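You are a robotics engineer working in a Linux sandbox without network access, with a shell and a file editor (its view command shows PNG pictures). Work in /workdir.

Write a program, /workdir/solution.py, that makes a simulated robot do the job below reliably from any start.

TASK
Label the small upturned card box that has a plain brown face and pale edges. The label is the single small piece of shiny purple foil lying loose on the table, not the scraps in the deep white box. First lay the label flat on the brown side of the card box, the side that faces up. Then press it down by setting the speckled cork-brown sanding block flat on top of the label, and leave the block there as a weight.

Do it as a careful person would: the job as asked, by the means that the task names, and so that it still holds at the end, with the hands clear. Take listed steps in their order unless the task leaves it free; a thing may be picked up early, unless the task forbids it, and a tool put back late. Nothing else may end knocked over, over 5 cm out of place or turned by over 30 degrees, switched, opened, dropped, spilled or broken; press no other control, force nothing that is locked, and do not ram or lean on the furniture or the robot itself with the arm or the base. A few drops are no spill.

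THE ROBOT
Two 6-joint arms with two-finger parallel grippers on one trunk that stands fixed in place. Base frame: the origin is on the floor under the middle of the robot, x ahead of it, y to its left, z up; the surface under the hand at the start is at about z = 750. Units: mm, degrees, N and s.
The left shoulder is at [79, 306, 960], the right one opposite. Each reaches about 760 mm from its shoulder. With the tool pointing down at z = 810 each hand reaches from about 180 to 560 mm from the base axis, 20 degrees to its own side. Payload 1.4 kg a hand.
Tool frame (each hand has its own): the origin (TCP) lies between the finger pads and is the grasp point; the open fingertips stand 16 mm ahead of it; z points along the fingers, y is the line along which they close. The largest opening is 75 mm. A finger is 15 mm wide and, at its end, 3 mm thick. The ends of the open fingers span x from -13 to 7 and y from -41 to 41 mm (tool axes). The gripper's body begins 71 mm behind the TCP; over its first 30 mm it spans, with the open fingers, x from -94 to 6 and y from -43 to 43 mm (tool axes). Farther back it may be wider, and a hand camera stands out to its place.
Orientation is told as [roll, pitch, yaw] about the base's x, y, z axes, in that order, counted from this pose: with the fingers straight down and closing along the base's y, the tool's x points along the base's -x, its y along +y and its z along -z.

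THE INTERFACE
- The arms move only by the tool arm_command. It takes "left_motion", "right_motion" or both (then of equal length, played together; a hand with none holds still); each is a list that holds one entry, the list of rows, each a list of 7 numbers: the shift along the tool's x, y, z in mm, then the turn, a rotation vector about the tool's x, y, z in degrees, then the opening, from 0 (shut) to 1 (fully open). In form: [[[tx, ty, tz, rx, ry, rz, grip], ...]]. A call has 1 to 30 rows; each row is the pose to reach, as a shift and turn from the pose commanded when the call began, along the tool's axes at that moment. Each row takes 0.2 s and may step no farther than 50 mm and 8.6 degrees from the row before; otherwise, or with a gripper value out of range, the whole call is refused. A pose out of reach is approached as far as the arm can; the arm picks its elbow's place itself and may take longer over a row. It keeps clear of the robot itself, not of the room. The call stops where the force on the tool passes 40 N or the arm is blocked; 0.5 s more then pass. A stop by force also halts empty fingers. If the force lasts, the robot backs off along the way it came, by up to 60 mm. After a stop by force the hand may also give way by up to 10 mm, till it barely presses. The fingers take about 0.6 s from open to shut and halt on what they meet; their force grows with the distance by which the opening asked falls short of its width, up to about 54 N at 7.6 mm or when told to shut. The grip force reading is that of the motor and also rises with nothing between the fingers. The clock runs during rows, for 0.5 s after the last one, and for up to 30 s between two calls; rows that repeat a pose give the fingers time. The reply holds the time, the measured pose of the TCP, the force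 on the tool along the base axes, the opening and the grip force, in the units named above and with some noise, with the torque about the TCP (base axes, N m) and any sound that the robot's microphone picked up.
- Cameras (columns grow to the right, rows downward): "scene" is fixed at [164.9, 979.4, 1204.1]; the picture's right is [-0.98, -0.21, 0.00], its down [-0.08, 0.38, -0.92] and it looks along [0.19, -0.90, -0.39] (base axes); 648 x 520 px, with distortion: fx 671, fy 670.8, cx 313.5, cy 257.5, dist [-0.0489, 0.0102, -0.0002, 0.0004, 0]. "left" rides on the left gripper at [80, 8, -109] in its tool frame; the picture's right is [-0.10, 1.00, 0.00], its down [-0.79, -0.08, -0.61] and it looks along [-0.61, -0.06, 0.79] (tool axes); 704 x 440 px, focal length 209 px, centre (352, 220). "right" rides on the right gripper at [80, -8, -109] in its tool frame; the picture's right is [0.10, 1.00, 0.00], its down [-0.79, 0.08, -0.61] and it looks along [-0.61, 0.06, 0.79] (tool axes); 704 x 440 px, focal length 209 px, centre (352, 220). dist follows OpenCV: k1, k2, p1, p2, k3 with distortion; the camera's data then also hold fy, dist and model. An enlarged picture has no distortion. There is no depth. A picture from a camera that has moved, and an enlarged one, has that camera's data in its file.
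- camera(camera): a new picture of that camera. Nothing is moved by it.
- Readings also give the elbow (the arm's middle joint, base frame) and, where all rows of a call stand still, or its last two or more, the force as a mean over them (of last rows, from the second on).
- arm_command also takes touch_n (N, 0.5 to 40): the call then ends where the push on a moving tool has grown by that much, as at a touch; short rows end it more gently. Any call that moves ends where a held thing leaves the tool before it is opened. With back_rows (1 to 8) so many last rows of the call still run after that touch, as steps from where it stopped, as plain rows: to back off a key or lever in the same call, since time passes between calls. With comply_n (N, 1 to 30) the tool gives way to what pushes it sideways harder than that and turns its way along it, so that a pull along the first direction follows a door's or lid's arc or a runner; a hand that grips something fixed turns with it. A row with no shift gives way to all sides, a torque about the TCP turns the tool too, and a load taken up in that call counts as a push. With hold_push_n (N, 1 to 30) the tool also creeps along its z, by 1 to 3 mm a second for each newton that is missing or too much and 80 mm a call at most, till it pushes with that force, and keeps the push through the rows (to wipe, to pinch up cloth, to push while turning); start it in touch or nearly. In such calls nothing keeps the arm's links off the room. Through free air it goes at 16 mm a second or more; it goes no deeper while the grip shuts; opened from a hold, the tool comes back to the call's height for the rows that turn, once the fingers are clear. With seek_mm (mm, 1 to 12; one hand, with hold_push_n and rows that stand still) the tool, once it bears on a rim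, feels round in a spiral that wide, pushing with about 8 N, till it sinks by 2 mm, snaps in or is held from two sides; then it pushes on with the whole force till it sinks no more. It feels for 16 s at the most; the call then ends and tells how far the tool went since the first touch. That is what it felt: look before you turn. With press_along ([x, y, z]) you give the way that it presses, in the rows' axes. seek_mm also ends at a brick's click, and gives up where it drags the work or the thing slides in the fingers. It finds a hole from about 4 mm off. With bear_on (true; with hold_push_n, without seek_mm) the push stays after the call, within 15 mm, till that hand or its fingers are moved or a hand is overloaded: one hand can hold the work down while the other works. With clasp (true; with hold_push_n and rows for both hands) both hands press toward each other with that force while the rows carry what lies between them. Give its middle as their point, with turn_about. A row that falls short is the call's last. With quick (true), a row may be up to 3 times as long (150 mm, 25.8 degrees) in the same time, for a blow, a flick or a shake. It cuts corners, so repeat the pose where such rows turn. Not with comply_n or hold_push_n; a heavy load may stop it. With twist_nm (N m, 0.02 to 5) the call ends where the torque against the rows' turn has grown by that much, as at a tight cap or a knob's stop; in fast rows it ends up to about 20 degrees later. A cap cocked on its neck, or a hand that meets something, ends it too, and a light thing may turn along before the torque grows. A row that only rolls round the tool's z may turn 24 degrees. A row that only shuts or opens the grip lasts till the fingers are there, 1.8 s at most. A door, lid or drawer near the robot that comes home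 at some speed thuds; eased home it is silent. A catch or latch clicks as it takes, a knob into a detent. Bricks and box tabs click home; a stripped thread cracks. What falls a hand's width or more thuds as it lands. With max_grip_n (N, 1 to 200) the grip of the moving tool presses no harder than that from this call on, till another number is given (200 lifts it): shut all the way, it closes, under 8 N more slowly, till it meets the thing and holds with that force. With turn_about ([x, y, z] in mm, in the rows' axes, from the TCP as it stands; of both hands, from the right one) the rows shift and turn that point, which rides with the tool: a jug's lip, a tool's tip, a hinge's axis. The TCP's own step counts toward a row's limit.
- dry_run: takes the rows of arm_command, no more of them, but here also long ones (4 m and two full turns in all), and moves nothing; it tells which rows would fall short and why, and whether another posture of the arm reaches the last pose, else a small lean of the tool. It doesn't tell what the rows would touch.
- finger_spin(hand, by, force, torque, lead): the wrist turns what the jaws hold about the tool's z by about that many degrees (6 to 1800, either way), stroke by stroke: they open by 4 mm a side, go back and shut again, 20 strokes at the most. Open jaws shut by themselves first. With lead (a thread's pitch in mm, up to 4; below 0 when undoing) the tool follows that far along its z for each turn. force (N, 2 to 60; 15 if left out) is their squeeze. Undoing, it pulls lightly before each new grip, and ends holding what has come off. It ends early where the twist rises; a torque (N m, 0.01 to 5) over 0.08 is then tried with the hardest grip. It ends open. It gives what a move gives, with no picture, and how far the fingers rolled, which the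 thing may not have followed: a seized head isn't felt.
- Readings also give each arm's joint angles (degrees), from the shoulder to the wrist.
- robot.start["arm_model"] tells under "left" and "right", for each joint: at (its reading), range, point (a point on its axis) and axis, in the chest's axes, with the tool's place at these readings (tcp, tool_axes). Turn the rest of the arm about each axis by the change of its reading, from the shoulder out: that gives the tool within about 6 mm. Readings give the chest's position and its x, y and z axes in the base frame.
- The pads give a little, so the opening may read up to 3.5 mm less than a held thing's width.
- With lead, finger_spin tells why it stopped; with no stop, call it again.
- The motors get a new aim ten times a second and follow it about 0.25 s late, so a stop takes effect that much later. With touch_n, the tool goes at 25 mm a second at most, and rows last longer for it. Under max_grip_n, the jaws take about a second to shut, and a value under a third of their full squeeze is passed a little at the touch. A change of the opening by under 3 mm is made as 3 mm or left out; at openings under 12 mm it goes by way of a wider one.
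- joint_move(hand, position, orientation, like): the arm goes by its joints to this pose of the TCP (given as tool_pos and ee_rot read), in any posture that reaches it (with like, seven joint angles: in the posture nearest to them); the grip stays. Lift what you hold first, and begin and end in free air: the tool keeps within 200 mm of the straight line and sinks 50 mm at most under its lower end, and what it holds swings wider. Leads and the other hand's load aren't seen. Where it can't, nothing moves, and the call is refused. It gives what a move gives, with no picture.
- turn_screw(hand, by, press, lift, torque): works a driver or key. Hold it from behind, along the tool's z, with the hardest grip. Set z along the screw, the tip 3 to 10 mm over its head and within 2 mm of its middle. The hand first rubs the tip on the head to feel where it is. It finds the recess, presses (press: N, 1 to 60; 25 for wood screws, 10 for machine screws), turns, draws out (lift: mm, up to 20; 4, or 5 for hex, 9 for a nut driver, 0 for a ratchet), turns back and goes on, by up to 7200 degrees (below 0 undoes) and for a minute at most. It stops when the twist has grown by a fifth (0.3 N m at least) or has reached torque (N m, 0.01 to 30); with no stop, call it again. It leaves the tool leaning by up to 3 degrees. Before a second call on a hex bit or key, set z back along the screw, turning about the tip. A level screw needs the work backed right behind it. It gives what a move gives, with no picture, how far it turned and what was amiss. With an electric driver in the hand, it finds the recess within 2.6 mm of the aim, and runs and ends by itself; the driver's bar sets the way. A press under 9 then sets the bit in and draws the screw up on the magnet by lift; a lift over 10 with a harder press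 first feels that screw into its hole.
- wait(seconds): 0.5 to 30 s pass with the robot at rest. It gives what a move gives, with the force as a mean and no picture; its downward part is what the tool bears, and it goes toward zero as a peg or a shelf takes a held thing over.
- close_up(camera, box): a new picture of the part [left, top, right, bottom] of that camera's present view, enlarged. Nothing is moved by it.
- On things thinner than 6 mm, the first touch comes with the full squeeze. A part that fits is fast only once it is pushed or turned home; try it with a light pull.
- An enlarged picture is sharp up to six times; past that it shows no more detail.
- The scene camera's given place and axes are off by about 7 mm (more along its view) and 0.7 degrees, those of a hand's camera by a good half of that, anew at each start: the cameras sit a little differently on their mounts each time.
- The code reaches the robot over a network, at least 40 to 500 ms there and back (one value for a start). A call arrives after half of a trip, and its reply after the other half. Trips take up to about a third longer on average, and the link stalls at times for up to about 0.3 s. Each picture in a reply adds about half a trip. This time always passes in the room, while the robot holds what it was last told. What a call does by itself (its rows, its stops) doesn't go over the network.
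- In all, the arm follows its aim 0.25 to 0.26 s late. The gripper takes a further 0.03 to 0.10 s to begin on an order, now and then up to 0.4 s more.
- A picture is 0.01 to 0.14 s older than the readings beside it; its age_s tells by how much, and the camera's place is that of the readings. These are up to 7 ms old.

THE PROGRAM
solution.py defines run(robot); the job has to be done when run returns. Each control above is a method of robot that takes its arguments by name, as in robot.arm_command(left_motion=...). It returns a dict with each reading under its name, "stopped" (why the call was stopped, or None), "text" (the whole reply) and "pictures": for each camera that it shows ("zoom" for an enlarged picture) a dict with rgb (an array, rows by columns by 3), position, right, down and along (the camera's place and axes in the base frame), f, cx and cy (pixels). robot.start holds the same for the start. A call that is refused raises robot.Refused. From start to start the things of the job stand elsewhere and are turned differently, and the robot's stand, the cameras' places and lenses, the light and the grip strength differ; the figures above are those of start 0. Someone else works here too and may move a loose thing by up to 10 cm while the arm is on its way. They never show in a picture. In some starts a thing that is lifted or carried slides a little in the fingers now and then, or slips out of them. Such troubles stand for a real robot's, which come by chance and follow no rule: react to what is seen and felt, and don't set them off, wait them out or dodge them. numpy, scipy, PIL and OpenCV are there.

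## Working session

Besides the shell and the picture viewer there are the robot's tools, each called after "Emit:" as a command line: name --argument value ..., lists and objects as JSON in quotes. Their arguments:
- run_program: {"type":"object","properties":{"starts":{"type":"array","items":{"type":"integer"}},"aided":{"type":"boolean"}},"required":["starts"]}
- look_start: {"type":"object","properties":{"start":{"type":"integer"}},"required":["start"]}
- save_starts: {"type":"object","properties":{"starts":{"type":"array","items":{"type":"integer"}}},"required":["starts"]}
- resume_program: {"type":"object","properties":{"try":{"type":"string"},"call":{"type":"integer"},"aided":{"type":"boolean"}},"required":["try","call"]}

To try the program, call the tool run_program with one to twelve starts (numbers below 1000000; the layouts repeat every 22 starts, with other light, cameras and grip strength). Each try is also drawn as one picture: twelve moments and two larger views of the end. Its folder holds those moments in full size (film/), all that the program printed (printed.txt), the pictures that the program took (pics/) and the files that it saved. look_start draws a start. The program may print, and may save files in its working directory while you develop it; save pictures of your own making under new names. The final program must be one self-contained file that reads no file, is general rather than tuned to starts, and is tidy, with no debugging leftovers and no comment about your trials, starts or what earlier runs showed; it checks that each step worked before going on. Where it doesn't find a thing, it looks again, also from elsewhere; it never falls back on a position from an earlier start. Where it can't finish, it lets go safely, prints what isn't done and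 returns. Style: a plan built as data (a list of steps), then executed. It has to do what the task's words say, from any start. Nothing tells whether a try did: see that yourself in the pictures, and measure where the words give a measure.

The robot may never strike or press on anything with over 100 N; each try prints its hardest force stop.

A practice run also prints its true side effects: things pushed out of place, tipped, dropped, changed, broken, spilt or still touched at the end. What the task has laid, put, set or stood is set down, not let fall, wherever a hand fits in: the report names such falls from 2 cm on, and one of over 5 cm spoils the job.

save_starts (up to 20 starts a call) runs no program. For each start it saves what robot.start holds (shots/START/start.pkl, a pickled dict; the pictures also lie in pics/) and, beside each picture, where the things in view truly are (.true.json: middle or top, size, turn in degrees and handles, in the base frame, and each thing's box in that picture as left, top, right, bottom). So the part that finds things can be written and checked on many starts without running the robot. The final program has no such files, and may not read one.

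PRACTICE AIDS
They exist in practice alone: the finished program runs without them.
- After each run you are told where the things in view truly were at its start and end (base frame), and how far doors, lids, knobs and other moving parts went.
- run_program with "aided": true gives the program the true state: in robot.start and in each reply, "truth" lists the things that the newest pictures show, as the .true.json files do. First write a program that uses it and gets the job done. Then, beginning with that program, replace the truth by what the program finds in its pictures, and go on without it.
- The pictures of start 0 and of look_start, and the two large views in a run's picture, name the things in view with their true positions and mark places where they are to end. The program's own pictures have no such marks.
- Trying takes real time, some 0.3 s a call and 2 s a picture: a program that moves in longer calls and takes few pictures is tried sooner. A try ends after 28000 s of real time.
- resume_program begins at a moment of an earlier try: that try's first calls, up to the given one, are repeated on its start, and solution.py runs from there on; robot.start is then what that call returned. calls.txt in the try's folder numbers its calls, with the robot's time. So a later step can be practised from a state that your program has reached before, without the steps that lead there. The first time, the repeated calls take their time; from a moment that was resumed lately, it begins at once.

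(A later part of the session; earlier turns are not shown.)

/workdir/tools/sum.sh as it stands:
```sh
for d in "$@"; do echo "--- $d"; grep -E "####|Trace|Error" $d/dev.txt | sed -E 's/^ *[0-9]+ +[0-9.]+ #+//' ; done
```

Emit:
run_program --starts '[43,45,47,55,59,60,61,34]' --aided true

```text
start 43: the program ran to its end; ended at 332 s after 173 calls; force stops 0; side effects: none; picture: runs/038_start43/film.png
truly, at the start (base frame, mm): offcut of foil middle [375.0, 155.0, 754.0], its own corners [[333.0, 161.0, 761.0], [356.0, 119.0, 754.0], [417.0, 150.0, 756.0], [392.0, 191.0, 760.0]], 100% lying open; upturned card box middle [429.0, 419.0, 784.0], turned 81.0 degrees; sanding block middle [446.0, 11.0, 765.0], turned 165.0 degrees; free end of the tape middle [333.0, -228.0, 828.0], slid to 0.0 (shut 0.0, open 45.0); tape roll middle [417.0, -226.0, 808.0], turned to 0.0 degrees (shut 0.0, open 360.0); red tape dispenser middle [405.0, -226.0, 798.0], turned -89.0 degrees; wooden pot middle [490.0, 138.0, 758.0], turned -50.0 degrees; swivel lid middle [548.0, 293.0, 780.0], turned to 128.7 degrees (shut 0.0, open 135.0); wooden box middle [369.0, 580.0, 846.0], turned 159.0 degrees; wooden pot middle [548.0, 228.0, 761.0], turned -80.0 degrees; wooden box middle [550.0, 205.0, 763.0], turned -86.0 degrees; swivel lid middle [373.0, 596.0, 851.0], turned to -0.0 degrees (shut 0.0, open 135.0); small patterned box middle [382.0, -297.0, 758.0], turned -92.0 degrees; wooden pot lid middle [607.0, -38.0, 782.0], turned -108.0 degrees; wooden pot middle [599.0, -34.0, 762.0], turned 8.0 degrees; wooden pot middle [605.0, -59.0, 779.0], turned -115.0 degrees
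truly, at the end (base frame, mm): upturned card box middle [430.0, 418.0, 784.0], turned 81.0 degrees; sanding block middle [427.0, 415.0, 834.0], turned -173.0 degrees; free end of the tape middle [333.0, -228.0, 828.0], slid to 0.0 (shut 0.0, open 45.0); red gift box lid middle [386.0, -416.0, 783.0], turned -93.0 degrees; tape roll middle [417.0, -226.0, 808.0], turned to 0.0 degrees (shut 0.0, open 360.0); small patterned box middle [382.0, -297.0, 758.0], turned -92.0 degrees; red tape dispenser middle [405.0, -226.0, 798.0], turned -89.0 degrees; ball of spoilt foil middle [549.0, -306.0, 910.0], turned 98.0 degrees; wooden box middle [369.0, 580.0, 846.0], turned 159.0 degrees; swivel lid middle [373.0, 596.0, 851.0], turned to -0.0 degrees (shut 0.0, open 135.0); swivel lid middle [306.0, 612.0, 810.0], turned to -0.0 degrees (shut 0.0, open 135.0); wooden box middle [307.0, 628.0, 809.0], turned 169.0 degrees; ball of spoilt foil middle [598.0, -293.0, 910.0], turned 51.0 degrees; swivel lid middle [308.0, 646.0, 809.0], turned to 0.0 degrees (shut 0.0, open 135.0); swivel lid middle [548.0, 293.0, 780.0], turned to 128.7 degrees (shut 0.0, open 135.0); wooden box middle [410.0, 627.0, 823.0], turned -70.0 degrees
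truly, parts that move: free end of the tape slides from 0 (shut) to 45 (open) mm: 0 at the start, 0 to 0 on the way, 0 at the end; tape roll turns from 0 (shut) to 360 (open) degrees: 0 at the start, 0 to 0 on the way, 0 at the end; swivel lid turns from 0 (shut) to 135 (open) degrees: 128.7 at the start, 128.7 to 128.7 on the way, 128.7 at the end; swivel lid turns from 0 (shut) to 135 (open) degrees: -0 at the start, -0 to -0 on the way, -0 at the end; swivel lid turns from 0 (shut) to 135 (open) degrees: -0 at the start, -0 to -0 on the way, -0 at the end; swivel lid turns from 0 (shut) to 135 (open) degrees: 128.7 at the start, 128.7 to 128.7 on the way, 128.7 at the end; swivel lid turns from 0 (shut) to 135 (open) degrees: -0 at the start, -0 to -0 on the way, -0 at the end; swivel lid turns from 0 (shut) to 135 (open) degrees: 0 at the start, 0 to 0 on the way, 0 at the end
pick up the block: the sanding block has gone from under the hand
Done: the label lies on the box, under the sanding block.

start 45: the program ran to its end; ended at 194 s after 136 calls; force stops 0; side effects: sander is still touched; picture: runs/038_start45/film.png
truly, at the start (base frame, mm): offcut of foil middle [325.0, -45.0, 754.0], its own corners [[283.0, -39.0, 761.0], [306.0, -81.0, 754.0], [367.0, -50.0, 756.0], [342.0, -9.0, 760.0]], 100% lying open; upturned card box middle [336.0, 166.0, 784.0], turned 174.0 degrees; sanding block middle [395.0, -168.0, 765.0], turned 115.0 degrees; swivel lid middle [497.0, 93.0, 780.0], turned to 128.7 degrees (shut 0.0, open 135.0); wooden pot middle [498.0, 28.0, 761.0], turned -80.0 degrees; wooden box middle [500.0, 5.0, 763.0], turned -86.0 degrees; wooden pot middle [440.0, -62.0, 758.0], turned -50.0 degrees; wooden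 box middle [319.0, 380.0, 846.0], turned 159.0 degrees; swivel lid middle [323.0, 396.0, 851.0], turned to -0.0 degrees (shut 0.0, open 135.0); free end of the tape middle [283.0, -428.0, 828.0], slid to 0.0 (shut 0.0, open 45.0); tape roll middle [367.0, -426.0, 808.0], turned to 0.0 degrees (shut 0.0, open 360.0); swivel lid middle [447.0, 406.0, 866.0], turned to -0.0 degrees (shut 0.0, open 135.0); wooden box middle [447.0, 406.0, 849.0], turned -157.0 degrees; wooden box middle [360.0, 427.0, 823.0], turned -70.0 degrees; red tape dispenser middle [355.0, -426.0, 798.0], turned -89.0 degrees; wooden pot lid middle [557.0, -238.0, 782.0], turned -108.0 degrees
truly, at the end (base frame, mm): offcut of foil middle [335.0, 166.0, 822.0], its own corners [[309.0, 143.0, 823.0], [355.0, 132.0, 825.0], [361.0, 195.0, 822.0], [312.0, 197.0, 820.0]], 92% lying open; upturned card box middle [336.0, 166.0, 784.0], turned 174.0 degrees; sanding block middle [262.0, -333.0, 980.0], turned -178.0 degrees; wooden box middle [319.0, 380.0, 846.0], turned 159.0 degrees; swivel lid middle [323.0, 396.0, 851.0], turned to -0.0 degrees (shut 0.0, open 135.0); free end of the tape middle [283.0, -428.0, 828.0], slid to 0.0 (shut 0.0, open 45.0); wooden box middle [360.0, 427.0, 823.0], turned -70.0 degrees; tape roll middle [367.0, -426.0, 808.0], turned to 0.0 degrees (shut 0.0, open 360.0); swivel lid middle [447.0, 406.0, 866.0], turned to -0.0 degrees (shut 0.0, open 135.0); wooden box middle [447.0, 406.0, 849.0], turned -157.0 degrees; swivel lid middle [425.0, 470.0, 865.0], turned to -0.0 degrees (shut 0.0, open 135.0); red tape dispenser middle [355.0, -426.0, 798.0], turned -89.0 degrees; wooden box middle [426.0, 465.0, 849.0], turned -158.0 degrees; swivel lid middle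 [436.0, 440.0, 833.0], turned to -0.0 degrees (shut 0.0, open 135.0); wooden box middle [436.0, 440.0, 816.0], turned 14.0 degrees; small patterned box middle [332.0, -497.0, 758.0], turned -92.0 degrees
truly, parts that move: swivel lid turns from 0 (shut) to 135 (open) degrees: 128.7 at the start, 128.7 to 128.7 on the way, 128.7 at the end; swivel lid turns from 0 (shut) to 135 (open) degrees: -0 at the start, -0 to -0 on the way, -0 at the end; free end of the tape slides from 0 (shut) to 45 (open) mm: 0 at the start, 0 to 0 on the way, 0 at the end; tape roll turns from 0 (shut) to 360 (open) degrees: 0 at the start, 0 to 0 on the way, 0 at the end; swivel lid turns from 0 (shut) to 135 (open) degrees: -0 at the start, -0 to -0 on the way, -0 at the end; swivel lid turns from 0 (shut) to 135 (open) degrees: 0 at the start, 0 to 0 on the way, 0 at the end; swivel lid turns from 0 (shut) to 135 (open) degrees: 128.7 at the start, 128.7 to 128.7 on the way, 128.7 at the end; swivel lid turns from 0 (shut) to 135 (open) degrees: -0 at the start, -0 to -0 on the way, -0 at the end
bring the block within reach: there is no free place on the table for the sanding block
bring the block within reach: there is no free place on the table for the sanding block
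bring the block within reach: there is no free place on the table for the sanding block
bring the block within reach: there is no free place on the table for the sanding block
bring the block within reach: there is no free place on the table for the sanding block
bring the block within reach: there is no free place on the table for the sanding block
bring the block within reach: there is no free place on the table for the sanding block
bring the block within reach: there is no free place on the table for the sanding block
bring the block within reach: there is no free place on the table for the sanding block
bring the block within reach: there is no free place on the table for the sanding block
bring the block within reach: there is no free place on the table for the sanding block
bring the block within reach: there is no free place on the table for the sanding block
bring the block within reach: there is no free place on the table for the sanding block
put down what is held: there is no free place on the table for the sanding block
Not done: bring the block within reach; pick up the block; set the block on the label; take the hands clear

start 47: the program ran to its end; ended at 125 s after 77 calls; force stops 0; side effects: sander is still touched; picture: runs/038_start47/film.png
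truly, at the start (base frame, mm): offcut of foil middle [425.0, 105.0, 754.0], its own corners [[383.0, 111.0, 761.0], [406.0, 69.0, 754.0], [467.0, 100.0, 756.0], [442.0, 141.0, 760.0]], 100% lying open; upturned card box middle [443.0, 364.0, 784.0], turned 34.0 degrees; sanding block middle [474.0, -93.0, 765.0], turned -74.0 degrees; wooden box middle [419.0, 530.0, 846.0], turned 159.0 degrees; swivel lid middle [423.0, 546.0, 851.0], turned to -0.0 degrees (shut 0.0, open 135.0); free end of the tape middle [383.0, -278.0, 828.0], slid to 0.0 (shut 0.0, open 45.0); swivel lid middle [356.0, 562.0, 810.0], turned to -0.0 degrees (shut 0.0, open 135.0); wooden box middle [357.0, 578.0, 809.0], turned 169.0 degrees; wooden pot middle [540.0, 88.0, 758.0], turned -50.0 degrees; swivel lid middle [358.0, 596.0, 809.0], turned to 0.0 degrees (shut 0.0, open 135.0); swivel lid middle [598.0, 243.0, 780.0], turned to 128.7 degrees (shut 0.0, open 135.0); tape roll middle [467.0, -276.0, 808.0], turned to 0.0 degrees (shut 0.0, open 360.0); wooden box middle [460.0, 577.0, 823.0], turned -70.0 degrees; red tape dispenser middle [455.0, -276.0, 798.0], turned -89.0 degrees; wooden box middle [359.0, 612.0, 809.0], turned 173.0 degrees; swivel lid middle [390.0, 621.0, 827.0], turned to -0.0 degrees (shut 0.0, open 135.0)
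truly, at the end (base frame, mm): offcut of foil middle [445.0, 363.0, 823.0], its own corners [[443.0, 323.0, 824.0], [480.0, 350.0, 833.0], [443.0, 402.0, 829.0], [411.0, 379.0, 832.0]], 95% lying open; upturned card box middle [443.0, 364.0, 784.0], turned 34.0 degrees; sanding block middle [262.0, -330.0, 980.0], turned 1.0 degrees; tape roll middle [467.0, -276.0, 808.0], turned to 0.0 degrees (shut 0.0, open 360.0); wooden box middle [419.0, 530.0, 846.0], turned 159.0 degrees; red tape dispenser middle [455.0, -276.0, 798.0], turned -89.0 degrees; red gift box lid middle [436.0, -466.0, 783.0], turned -93.0 degrees; swivel lid middle [423.0, 546.0, 851.0], turned to -0.0 degrees (shut 0.0, open 135.0); swivel lid middle [356.0, 562.0, 810.0], turned to -0.0 degrees (shut 0.0, open 135.0); wooden box middle [357.0, 578.0, 809.0], turned 169.0 degrees; swivel lid middle [358.0, 596.0, 809.0], turned to 0.0 degrees (shut 0.0, open 135.0); wooden box middle [359.0, 612.0, 809.0], turned 173.0 degrees; swivel lid middle [390.0, 621.0, 827.0], turned to -0.0 degrees (shut 0.0, open 135.0); wooden box middle [460.0, 577.0, 823.0], turned -70.0 degrees; wooden box middle [406.0, 623.0, 827.0], turned -82.0 degrees; swivel lid middle [411.0, 664.0, 881.0], turned to 0.0 degrees (shut 0.0, open 135.0)
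truly, parts that move: swivel lid turns from 0 (shut) to 135 (open) degrees: -0 at the start, -0 to -0 on the way, -0 at the end; free end of the tape slides from 0 (shut) to 45 (open) mm: 0 at the start, 0 to 0 on the way, 0 at the end; swivel lid turns from 0 (shut) to 135 (open) degrees: -0 at the start, -0 to -0 on the way, -0 at the end; swivel lid turns from 0 (shut) to 135 (open) degrees: 0 at the start, 0 to 0 on the way, 0 at the end; swivel lid turns from 0 (shut) to 135 (open) degrees: 128.7 at the start, 128.7 to 128.7 on the way, 128.7 at the end; tape roll turns from 0 (shut) to 360 (open) degrees: 0 at the start, 0 to 0 on the way, 0 at the end; swivel lid turns from 0 (shut) to 135 (open) degrees: -0 at the start, -0 to -0 on the way, -0 at the end; swivel lid turns from 0 (shut) to 135 (open) degrees: -0 at the start, -0 to -0 on the way, -0 at the end
bring the block within reach: there is no free place on the table for the sanding block
bring the block within reach: there is no free place on the table for the sanding block
bring the block within reach: there is no free place on the table for the sanding block
bring the block within reach: there is no free place on the table for the sanding block
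bring the block within reach: there is no free place on the table for the sanding block
bring the block within reach: there is no free place on the table for the sanding block
bring the block within reach: there is no free place on the table for the sanding block
bring the block within reach: there is no free place on the table for the sanding block
bring the block within reach: there is no free place on the table for the sanding block
bring the block within reach: there is no free place on the table for the sanding block
bring the block within reach: there is no free place on the table for the sanding block
bring the block within reach: there is no free place on the table for the sanding block
bring the block within reach: there is no free place on the table for the sanding block
put down what is held: there is no free place on the table for the sanding block
Not done: bring the block within reach; pick up the block; set the block on the label; take the hands clear

start 55: the program ran to its end; ended at 304 s after 182 calls; force stops 0; side effects: none; picture: runs/038_start55/film.png
truly, at the start (base frame, mm): offcut of foil middle [375.0, 55.0, 754.0], its own corners [[333.0, 61.0, 761.0], [356.0, 19.0, 754.0], [417.0, 50.0, 756.0], [392.0, 91.0, 760.0]], 100% lying open; upturned card box middle [323.0, 273.0, 784.0], turned -3.0 degrees; sanding block middle [416.0, -98.0, 765.0], turned -73.0 degrees; swivel lid middle [547.0, 193.0, 780.0], turned to 128.7 degrees (shut 0.0, open 135.0); wooden box middle [369.0, 480.0, 846.0], turned 159.0 degrees; swivel lid middle [373.0, 496.0, 851.0], turned to -0.0 degrees (shut 0.0, open 135.0); wooden pot middle [548.0, 128.0, 761.0], turned -80.0 degrees; wooden pot middle [490.0, 38.0, 758.0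], turned -50.0 degrees; wooden box middle [550.0, 105.0, 763.0], turned -86.0 degrees; free end of the tape middle [333.0, -328.0, 828.0], slid to 0.0 (shut 0.0, open 45.0); swivel lid middle [306.0, 512.0, 810.0], turned to -0.0 degrees (shut 0.0, open 135.0); swivel lid middle [497.0, 506.0, 866.0], turned to -0.0 degrees (shut 0.0, open 135.0); wooden box middle [410.0, 527.0, 823.0], turned -70.0 degrees; wooden box middle [307.0, 528.0, 809.0], turned 169.0 degrees; wooden box middle [497.0, 506.0, 849.0], turned -157.0 degrees; tape roll middle [417.0, -326.0, 808.0], turned to 0.0 degrees (shut 0.0, open 360.0)
truly, at the end (base frame, mm): upturned card box middle [323.0, 273.0, 784.0], turned -3.0 degrees; sanding block middle [321.0, 274.0, 834.0], turned -94.0 degrees; free end of the tape middle [333.0, -328.0, 828.0], slid to 0.0 (shut 0.0, open 45.0); wooden box middle [369.0, 480.0, 846.0], turned 159.0 degrees; tape roll middle [417.0, -326.0, 808.0], turned to 0.0 degrees (shut 0.0, open 360.0); red tape dispenser middle [405.0, -326.0, 798.0], turned -89.0 degrees; small patterned box middle [382.0, -397.0, 758.0], turned -92.0 degrees; red gift box lid middle [386.0, -516.0, 783.0], turned -93.0 degrees; red gift box middle [386.0, -516.0, 770.0], turned -93.0 degrees; offcut of foil middle [561.0, -466.0, 933.0], its own corners [[522.0, -427.0, 920.0], [549.0, -521.0, 932.0], [602.0, -505.0, 946.0], [576.0, -413.0, 927.0]], 100% lying open; swivel lid middle [547.0, 193.0, 780.0], turned to 128.7 degrees (shut 0.0, open 135.0); ball of spoilt foil middle [598.0, -502.0, 910.0], turned -27.0 degrees; ribbon reel middle [583.0, -418.0, 774.0], turned -90.0 degrees; offcut of foil middle [603.0, -535.0, 932.0], its own corners [[553.0, -519.0, 933.0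], [569.0, -571.0, 938.0], [653.0, -549.0, 938.0], [637.0, -498.0, 932.0]], 100% lying open; wooden pot middle [548.0, 128.0, 761.0], turned -80.0 degrees; wooden pot middle [631.0, -290.0, 779.0], turned -83.0 degrees
truly, parts that move: swivel lid turns from 0 (shut) to 135 (open) degrees: 128.7 at the start, 128.7 to 128.7 on the way, 128.7 at the end; swivel lid turns from 0 (shut) to 135 (open) degrees: -0 at the start, -0 to -0 on the way, -0 at the end; free end of the tape slides from 0 (shut) to 45 (open) mm: 0 at the start, 0 to 0 on the way, 0 at the end; swivel lid turns from 0 (shut) to 135 (open) degrees: -0 at the start, -0 to -0 on the way, -0 at the end; swivel lid turns from 0 (shut) to 135 (open) degrees: -0 at the start, -0 to -0 on the way, -0 at the end; tape roll turns from 0 (shut) to 360 (open) degrees: 0 at the start, 0 to 0 on the way, 0 at the end; swivel lid turns from 0 (shut) to 135 (open) degrees: 128.7 at the start, 128.7 to 128.7 on the way, 128.7 at the end; swivel lid turns from 0 (shut) to 135 (open) degrees: 0 at the start, 0 to 0 on the way, 0 at the end
Done: the label lies on the box, under the sanding block.

start 59: the program ran to its end; ended at 181 s after 93 calls; force stops 0; side effects: none; picture: runs/038_start59/film.png
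truly, at the start (base frame, mm): offcut of foil middle [375.0, 155.0, 754.0], its own corners [[333.0, 161.0, 761.0], [356.0, 119.0, 754.0], [417.0, 150.0, 756.0], [392.0, 191.0, 760.0]], 100% lying open; upturned card box middle [423.0, 387.0, 784.0], turned -43.0 degrees; sanding block middle [447.0, -29.0, 765.0], turned 63.0 degrees; free end of the tape middle [333.0, -228.0, 828.0], slid to 0.0 (shut 0.0, open 45.0); tape roll middle [417.0, -226.0, 808.0], turned to 0.0 degrees (shut 0.0, open 360.0); red tape dispenser middle [405.0, -226.0, 798.0], turned -89.0 degrees; wooden pot middle [490.0, 138.0, 758.0], turned -50.0 degrees; swivel lid middle [548.0, 293.0, 780.0], turned to 128.7 degrees (shut 0.0, open 135.0); wooden pot middle [548.0, 228.0, 761.0], turned -80.0 degrees; wooden box middle [369.0, 580.0, 846.0], turned 159.0 degrees; wooden box middle [550.0, 205.0, 763.0], turned -86.0 degrees; swivel lid middle [373.0, 596.0, 851.0], turned to -0.0 degrees (shut 0.0, open 135.0); small patterned box middle [382.0, -297.0, 758.0], turned -92.0 degrees; wooden pot lid middle [607.0, -38.0, 782.0], turned -108.0 degrees; wooden pot middle [605.0, -59.0, 779.0], turned -115.0 degrees; wooden pot lid middle [603.0, -92.0, 774.0], turned -87.0 degrees
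truly, at the end (base frame, mm): upturned card box middle [423.0, 387.0, 784.0], turned -43.0 degrees; sanding block middle [418.0, 381.0, 834.0], turned -114.0 degrees; free end of the tape middle [333.0, -228.0, 828.0], slid to 0.0 (shut 0.0, open 45.0); red gift box lid middle [386.0, -416.0, 783.0], turned -93.0 degrees; tape roll middle [417.0, -226.0, 808.0], turned to 0.0 degrees (shut 0.0, open 360.0); small patterned box middle [382.0, -297.0, 758.0], turned -92.0 degrees; red tape dispenser middle [405.0, -226.0, 798.0], turned -89.0 degrees; ball of spoilt foil middle [549.0, -306.0, 910.0], turned 98.0 degrees; wooden box middle [369.0, 580.0, 846.0], turned 159.0 degrees; swivel lid middle [373.0, 596.0, 851.0], turned to -0.0 degrees (shut 0.0, open 135.0); swivel lid middle [306.0, 612.0, 810.0], turned to -0.0 degrees (shut 0.0, open 135.0); wooden box middle [307.0, 628.0, 809.0], turned 169.0 degrees; ball of spoilt foil middle [598.0, -293.0, 910.0], turned 51.0 degrees; swivel lid middle [308.0, 646.0, 809.0], turned to 0.0 degrees (shut 0.0, open 135.0); swivel lid middle [548.0, 293.0, 780.0], turned to 128.7 degrees (shut 0.0, open 135.0); wooden box middle [410.0, 627.0, 823.0], turned -70.0 degrees
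truly, parts that move: free end of the tape slides from 0 (shut) to 45 (open) mm: 0 at the start, 0 to 0 on the way, 0 at the end; tape roll turns from 0 (shut) to 360 (open) degrees: 0 at the start, 0 to 0 on the way, 0 at the end; swivel lid turns from 0 (shut) to 135 (open) degrees: 128.7 at the start, 128.7 to 128.7 on the way, 128.7 at the end; swivel lid turns from 0 (shut) to 135 (open) degrees: -0 at the start, -0 to -0 on the way, -0 at the end; swivel lid turns from 0 (shut) to 135 (open) degrees: -0 at the start, -0 to -0 on the way, -0 at the end; swivel lid turns from 0 (shut) to 135 (open) degrees: 128.7 at the start, 128.7 to 128.7 on the way, 128.7 at the end; swivel lid turns from 0 (shut) to 135 (open) degrees: 0 at the start, 0 to 0 on the way, 0 at the end; swivel lid turns from 0 (shut) to 135 (open) degrees: -0 at the start, -0 to -0 on the way, -0 at the end
pick up the block: the sanding block has gone from under the hand
Done: the label lies on the box, under the sanding block.

start 60: the program ran to its end; ended at 186 s after 106 calls; force stops 0; side effects: none; picture: runs/038_start60/film.png
truly, at the start (base frame, mm): offcut of foil middle [375.0, 55.0, 754.0], its own corners [[333.0, 61.0, 761.0], [356.0, 19.0, 754.0], [417.0, 50.0, 756.0], [392.0, 91.0, 760.0]], 100% lying open; upturned card box middle [416.0, 275.0, 784.0], turned -45.0 degrees; sanding block middle [457.0, -143.0, 765.0], turned 174.0 degrees; wooden pot middle [490.0, 38.0, 758.0], turned -50.0 degrees; free end of the tape middle [333.0, -328.0, 828.0], slid to 0.0 (shut 0.0, open 45.0); swivel lid middle [547.0, 193.0, 780.0], turned to 128.7 degrees (shut 0.0, open 135.0); wooden pot middle [548.0, 128.0, 761.0], turned -80.0 degrees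; wooden box middle [550.0, 105.0, 763.0], turned -86.0 degrees; tape roll middle [417.0, -326.0, 808.0], turned to 0.0 degrees (shut 0.0, open 360.0); wooden box middle [369.0, 480.0, 846.0], turned 159.0 degrees; red tape dispenser middle [405.0, -326.0, 798.0], turned -89.0 degrees; swivel lid middle [373.0, 496.0, 851.0], turned to -0.0 degrees (shut 0.0, open 135.0); swivel lid middle [306.0, 512.0, 810.0], turned to -0.0 degrees (shut 0.0, open 135.0); wooden pot lid middle [607.0, -138.0, 782.0], turned -108.0 degrees; wooden box middle [307.0, 528.0, 809.0], turned 169.0 degrees; wooden pot middle [605.0, -159.0, 779.0], turned -115.0 degrees
truly, at the end (base frame, mm): upturned card box middle [417.0, 275.0, 784.0], turned -45.0 degrees; sanding block middle [415.0, 273.0, 834.0], turned -137.0 degrees; free end of the tape middle [333.0, -328.0, 828.0], slid to 0.0 (shut 0.0, open 45.0); wooden box middle [369.0, 480.0, 846.0], turned 159.0 degrees; swivel lid middle [373.0, 496.0, 851.0], turned to -0.0 degrees (shut 0.0, open 135.0); tape roll middle [417.0, -326.0, 808.0], turned to 0.0 degrees (shut 0.0, open 360.0); swivel lid middle [306.0, 512.0, 810.0], turned to -0.0 degrees (shut 0.0, open 135.0); red tape dispenser middle [405.0, -326.0, 798.0], turned -89.0 degrees; wooden box middle [307.0, 528.0, 809.0], turned 169.0 degrees; small patterned box middle [382.0, -397.0, 758.0], turned -92.0 degrees; swivel lid middle [308.0, 546.0, 809.0], turned to 0.0 degrees (shut 0.0, open 135.0); wooden box middle [410.0, 527.0, 823.0], turned -70.0 degrees; wooden box middle [309.0, 562.0, 809.0], turned 173.0 degrees; swivel lid middle [340.0, 571.0, 827.0], turned to -0.0 degrees (shut 0.0, open 135.0); wooden box middle [356.0, 573.0, 827.0], turned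 -82.0 degrees; red gift box lid middle [386.0, -516.0, 783.0], turned -93.0 degrees
truly, parts that move: free end of the tape slides from 0 (shut) to 45 (open) mm: 0 at the start, 0 to 0 on the way, 0 at the end; swivel lid turns from 0 (shut) to 135 (open) degrees: 128.7 at the start, 128.7 to 128.7 on the way, 128.7 at the end; tape roll turns from 0 (shut) to 360 (open) degrees: 0 at the start, 0 to 0 on the way, 0 at the end; swivel lid turns from 0 (shut) to 135 (open) degrees: -0 at the start, -0 to -0 on the way, -0 at the end; swivel lid turns from 0 (shut) to 135 (open) degrees: -0 at the start, -0 to -0 on the way, -0 at the end; swivel lid turns from 0 (shut) to 135 (open) degrees: 128.7 at the start, -0 to 128.7 on the way, 128.7 at the end; swivel lid turns from 0 (shut) to 135 (open) degrees: -0 at the start, -0 to -0 on the way, -0 at the end; swivel lid turns from 0 (shut) to 135 (open) degrees: 0 at the start, 0 to 0 on the way, 0 at the end
bring the block within reach: the sanding block has gone from under the hand
Done: the label lies on the box, under the sanding block.

start 61: the program ran to its end; ended at 326 s after 173 calls; force stops 0; side effects: none; picture: runs/038_start61/film.png
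truly, at the start (base frame, mm): offcut of foil middle [275.0, 55.0, 754.0], its own corners [[233.0, 61.0, 761.0], [256.0, 19.0, 754.0], [317.0, 50.0, 756.0], [292.0, 91.0, 760.0]], 100% lying open; upturned card box middle [328.0, 301.0, 784.0], turned -58.0 degrees; sanding block middle [276.0, -132.0, 765.0], turned -101.0 degrees; wooden pot middle [390.0, 38.0, 758.0], turned -50.0 degrees; swivel lid middle [447.0, 193.0, 780.0], turned to 128.7 degrees (shut 0.0, open 135.0); wooden box middle [450.0, 105.0, 763.0], turned -86.0 degrees; wooden pot middle [448.0, 128.0, 761.0], turned -80.0 degrees; wooden pot lid middle [507.0, -138.0, 782.0], turned -108.0 degrees; wooden pot middle [505.0, -159.0, 779.0], turned -115.0 degrees; free end of the tape middle [233.0, -328.0, 828.0], slid to 0.0 (shut 0.0, open 45.0); wooden pot middle [536.0, -150.0, 783.0], turned 123.0 degrees; tape roll middle [317.0, -326.0, 808.0], turned to 0.0 degrees (shut 0.0, open 360.0); wooden box middle [269.0, 480.0, 846.0], turned 159.0 degrees; wooden pot lid middle [534.0, -177.0, 774.0], turned -86.0 degrees; red tape dispenser middle [305.0, -326.0, 798.0], turned -89.0 degrees; swivel lid middle [273.0, 496.0, 851.0], turned to -0.0 degrees (shut 0.0, open 135.0)
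truly, at the end (base frame, mm): upturned card box middle [389.0, 336.0, 784.0], turned -60.0 degrees; sanding block middle [386.0, 335.0, 834.0], turned 16.0 degrees; free end of the tape middle [233.0, -328.0, 828.0], slid to 0.0 (shut 0.0, open 45.0); tape roll middle [317.0, -326.0, 808.0], turned to 0.0 degrees (shut 0.0, open 360.0); wooden box middle [269.0, 480.0, 846.0], turned 159.0 degrees; swivel lid middle [273.0, 496.0, 851.0], turned to -0.0 degrees (shut 0.0, open 135.0); red tape dispenser middle [305.0, -326.0, 798.0], turned -89.0 degrees; small patterned box middle [282.0, -397.0, 758.0], turned -92.0 degrees; swivel lid middle [397.0, 506.0, 866.0], turned to -0.0 degrees (shut 0.0, open 135.0); wooden box middle [310.0, 527.0, 823.0], turned -70.0 degrees; wooden box middle [397.0, 506.0, 849.0], turned -157.0 degrees; swivel lid middle [310.0, 527.0, 806.0], turned to 0.0 degrees (shut 0.0, open 135.0); red gift box lid middle [286.0, -516.0, 783.0], turned -93.0 degrees; swivel lid middle [386.0, 540.0, 833.0], turned to -0.0 degrees (shut 0.0, open 135.0); swivel lid middle [375.0, 570.0, 865.0], turned to -0.0 degrees (shut 0.0, open 135.0); wooden box middle [376.0, 565.0, 849.0], turned -158.0 degrees
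truly, parts that move: swivel lid turns from 0 (shut) to 135 (open) degrees: 128.7 at the start, 128.7 to 128.7 on the way, 128.7 at the end; free end of the tape slides from 0 (shut) to 45 (open) mm: 0 at the start, 0 to 0 on the way, 0 at the end; tape roll turns from 0 (shut) to 360 (open) degrees: 0 at the start, 0 to 0 on the way, 0 at the end; swivel lid turns from 0 (shut) to 135 (open) degrees: -0 at the start, -0 to -0 on the way, -0 at the end; swivel lid turns from 0 (shut) to 135 (open) degrees: -0 at the start, -0 to -0 on the way, -0 at the end; swivel lid turns from 0 (shut) to 135 (open) degrees: 128.7 at the start, 128.7 to 128.7 on the way, 128.7 at the end; swivel lid turns from 0 (shut) to 135 (open) degrees: 0 at the start, 0 to 0 on the way, 0 at the end; swivel lid turns from 0 (shut) to 135 (open) degrees: -0 at the start, -0 to -0 on the way, -0 at the end
smooth the label out: the left arm fell short of a pose
Done: the label lies on the box, under the sanding block.

start 34: the program ran to its end; ended at 324 s after 172 calls; force stops 0; side effects: none; picture: runs/038_start34/film.png
truly, at the start (base frame, mm): offcut of foil middle [275.0, 55.0, 754.0], its own corners [[233.0, 61.0, 761.0], [256.0, 19.0, 754.0], [317.0, 50.0, 756.0], [292.0, 91.0, 760.0]], 100% lying open; upturned card box middle [264.0, 207.0, 784.0], turned 153.0 degrees; sanding block middle [400.0, -86.0, 765.0], turned 89.0 degrees; wooden pot middle [390.0, 38.0, 758.0], turned -50.0 degrees; wooden pot lid middle [507.0, -137.0, 782.0], turned -108.0 degrees; wooden pot middle [505.0, -159.0, 779.0], turned -115.0 degrees; swivel lid middle [447.0, 193.0, 780.0], turned to 128.7 degrees (shut 0.0, open 135.0); wooden pot lid middle [503.0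, -192.0, 774.0], turned -87.0 degrees; tape roll middle [317.0, -326.0, 808.0], turned to 0.0 degrees (shut 0.0, open 360.0); wooden pot middle [536.0, -150.0, 783.0], turned 123.0 degrees; free end of the tape middle [233.0, -328.0, 828.0], slid to 0.0 (shut 0.0, open 45.0); wooden pot middle [503.0, -227.0, 780.0], turned -95.0 degrees; wooden pot middle [535.0, -136.0, 762.0], turned 165.0 degrees; wooden pot lid middle [534.0, -177.0, 774.0], turned -86.0 degrees; red tape dispenser middle [305.0, -326.0, 798.0], turned -88.0 degrees; wooden pot middle [448.0, 128.0, 761.0], turned -80.0 degrees
truly, at the end (base frame, mm): upturned card box middle [264.0, 208.0, 784.0], turned 153.0 degrees; sanding block middle [275.0, 220.0, 834.0], turned 64.0 degrees; free end of the tape middle [233.0, -328.0, 828.0], slid to 0.0 (shut 0.0, open 45.0); tape roll middle [317.0, -326.0, 808.0], turned to 0.0 degrees (shut 0.0, open 360.0); wooden box middle [269.0, 480.0, 846.0], turned 159.0 degrees; swivel lid middle [273.0, 496.0, 851.0], turned to -0.0 degrees (shut 0.0, open 135.0); ball of spoilt foil middle [449.0, -406.0, 910.0], turned 98.0 degrees; red tape dispenser middle [305.0, -326.0, 798.0], turned -88.0 degrees; pressed wad of spoilt foil middle [427.0, -441.0, 871.0], turned 46.0 degrees; pressed wad of spoilt foil middle [447.0, -405.0, 871.0], turned 34.0 degrees; small patterned box middle [282.0, -397.0, 758.0], turned -92.0 degrees; swivel lid middle [397.0, 506.0, 866.0], turned to -0.0 degrees (shut 0.0, open 135.0); wooden box middle [310.0, 527.0, 823.0], turned -70.0 degrees; offcut of foil middle [462.0, -466.0, 933.0], its own corners [[422.0, -427.0, 920.0], [449.0, -521.0, 932.0], [502.0, -505.0, 946.0], [476.0, -413.0, 927.0]], 100% lying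 open; swivel lid middle [206.0, 512.0, 810.0], turned to -0.0 degrees (shut 0.0, open 135.0); wooden box middle [397.0, 506.0, 849.0], turned -157.0 degrees
truly, parts that move: swivel lid turns from 0 (shut) to 135 (open) degrees: 128.7 at the start, -0 to 128.7 on the way, 128.7 at the end; tape roll turns from 0 (shut) to 360 (open) degrees: 0 at the start, 0 to 0 on the way, 0 at the end; free end of the tape slides from 0 (shut) to 45 (open) mm: 0 at the start, 0 to 0 on the way, 0 at the end; swivel lid turns from 0 (shut) to 135 (open) degrees: 128.7 at the start, 128.7 to 128.7 on the way, 128.7 at the end; swivel lid turns from 0 (shut) to 135 (open) degrees: -0 at the start, -0 to -0 on the way, -0 at the end; swivel lid turns from 0 (shut) to 135 (open) degrees: -0 at the start, -0 to -0 on the way, -0 at the end; swivel lid turns from 0 (shut) to 135 (open) degrees: -0 at the start, -0 to -0 on the way, -0 at the end
pick up the block: the sanding block has gone from under the hand
Done: the label lies on the box, under the sanding block.
```

```bash
cd /workdir; grep -A22 "===== bring the block" runs/038_start45/dev.txt | head -26 | cut -c1-200; echo; grep -A22 "===== bring the block" runs/038_start47/dev.txt | head -26 | cut -c1-200; cat tools/replay.py; sh tools/sum.sh runs/038* | grep -vE "^ (lay|set|smoo) |withdrawn sand|no free" | sed -E 's/ z\[[^]]*\]//' | cut -c1-170 | uniq | grep -E "^---|END|RESYNC|!!!"
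```

```text
 91 143.7 ===== bring the block within reach
 92 146.3 l move [ 359.   158.1  975. ] y-9 p0 v36 err [-1.1  0.2 -0.7] dy-0.1 F [-3.4  2.2 -1.7] w74.6 
 93 149.0 l move [ 260.  340.  975.] y-0 p0 v36 err [-2.2 -0.6  1.8] dy-0.2 F [ 2.4  0.1  1.4] w74.6 
 94 152.1 r move [ 415.6 -178.1  864. ] y19 p0 v36 err [-3.   0.3 -1.2] dy0.0 F [-5.2 -1.8 -1.3] w74.9 
 95 152.1 r LOOK  card[12.9 -6.7 -3.4] sand[-3.2 -4.1 -1.5]  | b [-3.1 -2.2  4. ] sd [ 0.3  0.4  1.5] tw0.2 m [-6.2  0.8  2.9] 1 
 96 153.9 r move [ 415.1 -163.1  864. ] y22 p0 v36 err [-1.7 -0.4 -1.1] dy0.4 F [-5.1 -1.3  0.1] w74.9 
 97 153.9 r LOOK  card[ 6.5 -1.9 -3. ] sand[-5.  -4.9 -1.5] labe[  6.6 -17.4   0. ]^ len47 o0.61 | b [-3.2 -1.4  5.4] sd [ 0.3  0.4  1.3] tw0.2 m [-6.2  0.8  2.9] 1 
 98 159.8 r move [ 388.4 -169.2  864. ] y-66 p0 v36 err [-0.  -0.2  0.1] dy0.3 F [ 1.2 -0.2 -0.5] w74.9 
 99 161.7 r move [ 388.4 -169.2  794. ] y-66 p0 v22 err [ 1.   0.6 -1.1] dy0.1 F [-0.3  0.7  1.9] w74.9 
100 161.7 r LOOK  sand[ 0.3 -5.8 -1.8]  | b [-3.2 -1.4  5.3] sd [ 0.4  0.5  0.8] tw0.2 m [-6.2  0.8  2.8] 2 
101 163.5 r move [ 393.8 -170.1  794. ] y-67 p0 v22 err [ 0.3  0.5 -0.6] dy-0.4 F [-4.2 -1.7  1. ] w74.9 
102 163.5 r LOOK  sand[ 0.1 -5.3 -1.9]  | b [-3.2 -1.4  5.3] sd [ 0.5  0.6  0.8] tw0.2 m [-6.2  0.8  2.9] 3 
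103 166.9 r move [ 393.6 -169.7  760. ] y-67 p0 v5 err [-1.7  1.7 -0.5] dy0.4 F [ 0.3  0.6  2. ] w74.9 
104 168.6 r grip 50.0 w 61.2 F 1.9 [ 392.  -167.9  759.1] foil[335, 166, 822] L54/63 W47/49 y86 z[3, 5, 2, 0] o0.92 sand[393.0, -169.0, 765.0] y115.0 ft[750.0, 780.0]
105 170.7 r move [ 392.  -167.9  779.1] y-67 p0 v5 err [-0.3 -0.8 -1.6] dy0.0 F [-0.2  0.5 -2.5] w61.2 sand[392.0, -169.0, 783.0] y115.0 ft[768.0, 798.0]
106 173.0 r move [ 391.7 -168.7  873.1] y-66 p0 v22 err [ 0.   0.  -0.7] dy0.1 F [ 1.4 -0.2 -1. ] w61.2 sand[392.0, -169.0, 878.0] y115.0 ft[863.0, 893.0]
107 173.0 r LOOK   | b [-3.2 -1.4  5.3] sd [ 0.5  0.6  0.8] tw0.2 m [-6.2  0.8  2.9] 3 hold [ 3.1  0. ] 9.0
108 173.0 r LOOK   | b [-3.2 -1.4  5.3] sd [ 0.5  0.6  0.8] tw0.2 m [-6.2  0.8  2.9] 3 hold [ 3.1  0. ] 9.0
108 173.0 ####!!!!! bring the block within reach Setback('there is no free place on the table for the sanding block') foil[335, 166, 822] L54/63 W47/49 y86 z[3, 5, 2, 0] o0.92
109 173.0 ===== bring the block within reach
110 173.0 r LOOK   | b [-3.2 -1.4  5.3] sd [ 0.5  0.6  0.8] tw0.2 m [-6.2  0.8  2.9] 3 hold [ 3.1  0. ] 8.9
110 173.0 ####!!!!! bring the block within reach Setback('there is no free place on the table for the sanding block') foil[335, 166, 822] L54/63 W47/49 y86 z[3, 5, 2, 0] o0.92
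111 173.0 ===== bring the block within reach
112 173.0 r LOOK   | b [-3.2 -1.4  5.3] sd [ 0.5  0.6  0.8] tw0.2 m [-6.2  0.8  2.9] 3 hold [ 3.1  0. ] 9.0
112 173.0 ####!!!!! bring the block within reach Setback('there is no free place on the table for the sanding block') foil[335, 166, 822] L54/63 W47/49 y86 z[3, 5, 2, 0] o0.92
113 173.0 ===== bring the block within reach

 32  67.2 ===== bring the block within reach
 33  70.4 l move [ 428.5  354.3  975. ] y27 p0 v36 err [ 0.4  1.   0.2] dy-0.0 F [-3.1  0.5 -2.4] w75.0 
 34  73.0 l move [ 260.  340.  975.] y-0 p0 v36 err [-2.2 -1.2 -0.5] dy-0.2 F [ 3.8  1.2  2.1] w75.0 
 35  76.6 r move [ 462.8 -127.1  864. ] y23 p0 v36 err [ 0.4 -0.8  0.6] dy-0.1 F [-6.3 -2.5 -1.6] w75.0 
 36  76.6 r LOOK  card[ 7.   3.5 -0.7] sand[ 1.  -0.7 -0.5] labe[  9.7   6.4 -70.8]^ len66 o0.93 | b [-1.3 -1.5  4.7] sd [ 0.3  0.4  2.1] tw-1.7 m [ 3.8  3.9 -1.8] 2 
 37  78.8 r move [ 470.7 -124.8  864. ] y27 p0 v36 err [-0.7  1.4  0.3] dy0.1 F [-6.6 -3.2 -1.6] w75.0 
 38  78.8 r LOOK  card[ 6.8  7.7 -0.2] sand[ 0.9 -0.8 -0.5] labe[  9.3  12.5  14.8]^ len68 o0.94 | b [-1.3 -1.6  5.2] sd [ 0.3  0.4  1.6] tw-1.7 m [ 3.7  3.9 -1.8] 3 
 39  80.8 r move [ 470.6 -124.9  864. ] y27 p0 v36 err [ 0.5 -1.2 -1.6] dy0.1 F [-4.6 -1.3  0.6] w75.0 
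 40  80.8 r LOOK  card[ 10.2   9.8   0.4] sand[ 1.9 -2.  -0.7] labe[ 16.5  10.1 -59.5]^ len74 o0.91 | b [-1.3 -1.7  5.7] sd [ 0.3  0.4  1.6] tw-1.7 m [ 3.7  3.9 -1.7] 4 
 41  87.2 r move [474.9 -91.2 864. ] y-75 p0 v36 err [-1.2 -0.9 -1.8] dy0.1 F [ 5.5  1.8  0.5] w75.0 
 42  89.2 r move [474.9 -91.2 794. ] y-75 p0 v22 err [-0.8  0.3  1. ] dy0.2 F [-0.2 -0.6  2. ] w75.0 
 43  89.2 r LOOK  sand[-0.8  0.1 -0.6]  | b [-1.3 -1.7  5.8] sd [ 0.4  0.5  0.9] tw-1.7 m [ 3.7  3.9 -1.8] 5 
 44  93.0 r move [472.1 -89.  760. ] y-75 p0 v5 err [-1.1 -0.3 -0.3] dy0.0 F [-0.1 -0.2  0.8] w75.0 
 45  94.9 r grip 50.0 w 61.0 F 1.6 [471.2 -88.7 758.8] foil[445, 363, 823] L64/64 W46/39 y123 z[0, 9, 5, 8] o0.95 sand[474.0, -93.0, 765.0] y-74.0 ft[750.0, 780.0]
 46  97.1 r move [471.2 -88.7 778.8] y-75 p0 v5 err [-1.4 -1.  -3.8] dy0.0 F [ 1.1 -0.5 -2.1] w61.0 sand[472.0, -94.0, 780.0] y-74.0 ft[765.0, 796.0]
 47  99.5 r move [469.8 -89.7 872.8] y-74 p0 v22 err [-1.5 -0.4 -3.5] dy0.1 F [ 1.  -0.4 -2.1] w61.0 sand[471.0, -93.0, 874.0] y-73.0 ft[859.0, 890.0]
 48  99.5 r LOOK   | b [-1.3 -1.7  5.8] sd [ 0.4  0.5  0.9] tw-1.7 m [ 3.7  3.9 -1.8] 5 hold [ 5.2  0. ] 8.4
 49  99.5 r LOOK   | b [-1.3 -1.7  5.8] sd [ 0.4  0.5  0.9] tw-1.7 m [ 3.7  3.9 -1.8] 5 hold [ 5.2  0. ] 8.4
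 49  99.5 ####!!!!! bring the block within reach Setback('there is no free place on the table for the sanding block') foil[445, 363, 823] L64/64 W46/39 y123 z[0, 9, 5, 8] o0.95
 50  99.5 ===== bring the block within reach
 51  99.5 r LOOK   | b [-1.3 -1.7  5.8] sd [ 0.4  0.5  0.9] tw-1.7 m [ 3.7  3.9 -1.8] 5 hold [ 5.2  0. ] 8.3
 51  99.5 ####!!!!! bring the block within reach Setback('there is no free place on the table for the sanding block') foil[445, 363, 823] L64/64 W46/39 y123 z[0, 9, 5, 8] o0.95
 52  99.5 ===== bring the block within reach
 53  99.5 r LOOK   | b [-1.3 -1.7  5.8] sd [ 0.4  0.5  0.9] tw-1.7 m [ 3.7  3.9 -1.8] 5 hold [ 5.2  0. ] 8.3
 53  99.5 ####!!!!! bring the block within reach Setback('there is no free place on the table for the sanding block') foil[445, 363, 823] L64/64 W46/39 y123 z[0, 9, 5, 8] o0.95
 54  99.5 ===== bring the block within reach
import sys,pickle,copy,time
exec(''.join(open(f'/workdir/src/{n}.py').read() for n in('a_head','b_arm','c_vision','d_job')))
np.set_printoptions(precision=1,suppress=True,linewidth=200,sign=' ')
TH={t.name:t for t in(BOX,BLOCK,LABEL)}
class Fake:
    def __init__(s,start): s.start=start
def views(d,ns=None):
    D=pickle.load(open(d+'/dev.pkl','rb')); A={h:Arm(Fake(D['start']),h) for h in('left','right')}
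    for v in D['views']:
        if ns and v['n'] not in ns: continue
        a=A[v['side']]; a.joints=v['joints']; a.width=v['width']; a.pitch=v['pitch']; a.white=v['white']
        a.load=TH.get(v['load']); a.hold=v['hold'] and Hold(*v['hold']); a.calibration.__dict__.update(copy.deepcopy(v['cal'])); a.calibration.sightings={}
        view=View(a,v['pic']); view.rec=v; view.places={TH[k]:Place(*p) for k,p in v['places'].items()}
        view.truth={TH[k]:t for k,t in v['truth'].items()}
        yield view
def tplace(th,t):
    if th is LABEL:
        c=np.array(t['own_corners']); return Place(np.array(t['centre'][:2]),bearing((c[2]-c[1]+c[3]-c[0])[:2]),t['centre'][2]-4)
    return Place(np.array(t['centre'][:2]),t['yaw']+(90 if th is BOX else 0),t['foot_top_z'][0])
--- runs/038_start34
!!!!! pick up the block Setback('the sanding block has gone from under the hand') foil[268, 211, 821] L58/49 W49/49 y62 o0.86
 END t324 foil[267, 210, 819] L61/49 W50/50 y64 o0.89 card[264.0, 208.0, 784.0] y153.0 ft[750.0, 819.0] sand[275.0, 220.0, 834.0] y64.0 ft[819.0, 849.0]
--- runs/038_start43
!!!!! pick up the block Setback('the sanding block has gone from under the hand') foil[423, 418, 822] L63/51 W48/48 y-171 o0.87
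 END t332 foil[422, 418, 819] L67/58 W48/48 y-168 o1.00 card[430.0, 418.0, 784.0] y81.0 ft[750.0, 819.0] sand[427.0, 415.0, 834.0] y-173.0 ft[819.0, 849.0]
--- runs/038_start45
 END t194 foil[335, 166, 822] L54/63 W47/49 y86 o0.92 card[336.0, 166.0, 784.0] y174.0 ft[750.0, 819.0] sand[262.0, -333.0, 980.0] y-178.0 ft[961.0, 999.0]
--- runs/038_start47
 END t125 foil[445, 363, 823] L64/64 W46/39 y123 o0.95 card[443.0, 364.0, 784.0] y34.0 ft[750.0, 819.0] sand[262.0, -330.0, 980.0] y1.0 ft[964.0, 996.0]
--- runs/038_start55
 END t304 foil[319, 273, 819] L67/64 W49/51 y83 o1.00 card[323.0, 273.0, 784.0] y-3.0 ft[750.0, 819.0] sand[321.0, 274.0, 834.0] y-94.0 ft[819.0, 849.0]
--- runs/038_start59
!!!!! pick up the block Setback('the sanding block has gone from under the hand') foil[421, 378, 823] L59/60 W42/49 y63 o0.97
 END t181 foil[421, 380, 819] L68/65 W48/50 y62 o1.00 card[423.0, 387.0, 784.0] y-43.0 ft[750.0, 819.0] sand[418.0, 381.0, 834.0] y-114.0 ft[819.0, 849.0]
--- runs/038_start60
!!!!! bring the block within reach Setback('the sanding block has gone from under the hand') foil[413, 278, 823] L52/59 W44/46 y48 o0.97
 END t186 foil[413, 273, 819] L70/61 W50/49 y37 o1.00 card[417.0, 275.0, 784.0] y-45.0 ft[750.0, 819.0] sand[415.0, 273.0, 834.0] y-137.0 ft[819.0, 849.0]
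--- runs/038_start61
!!!!! smooth the label out Setback('the left arm fell short of a pose') foil[401, 342, 822] L63/46 W49/46 y11 o0.88
 RESYNC [ 388.   311.3  887.2] [ 393.8  312.3  895. ]
 RESYNC [ 416.6  340.5  901.9] [ 416.1  339.8  895. ]
 END t326 foil[384, 339, 819] L65/49 W49/47 y6 o0.87 card[389.0, 336.0, 784.0] y-60.0 ft[750.0, 819.0] sand[386.0, 335.0, 834.0] y16.0 ft[819.0, 849.0]
```

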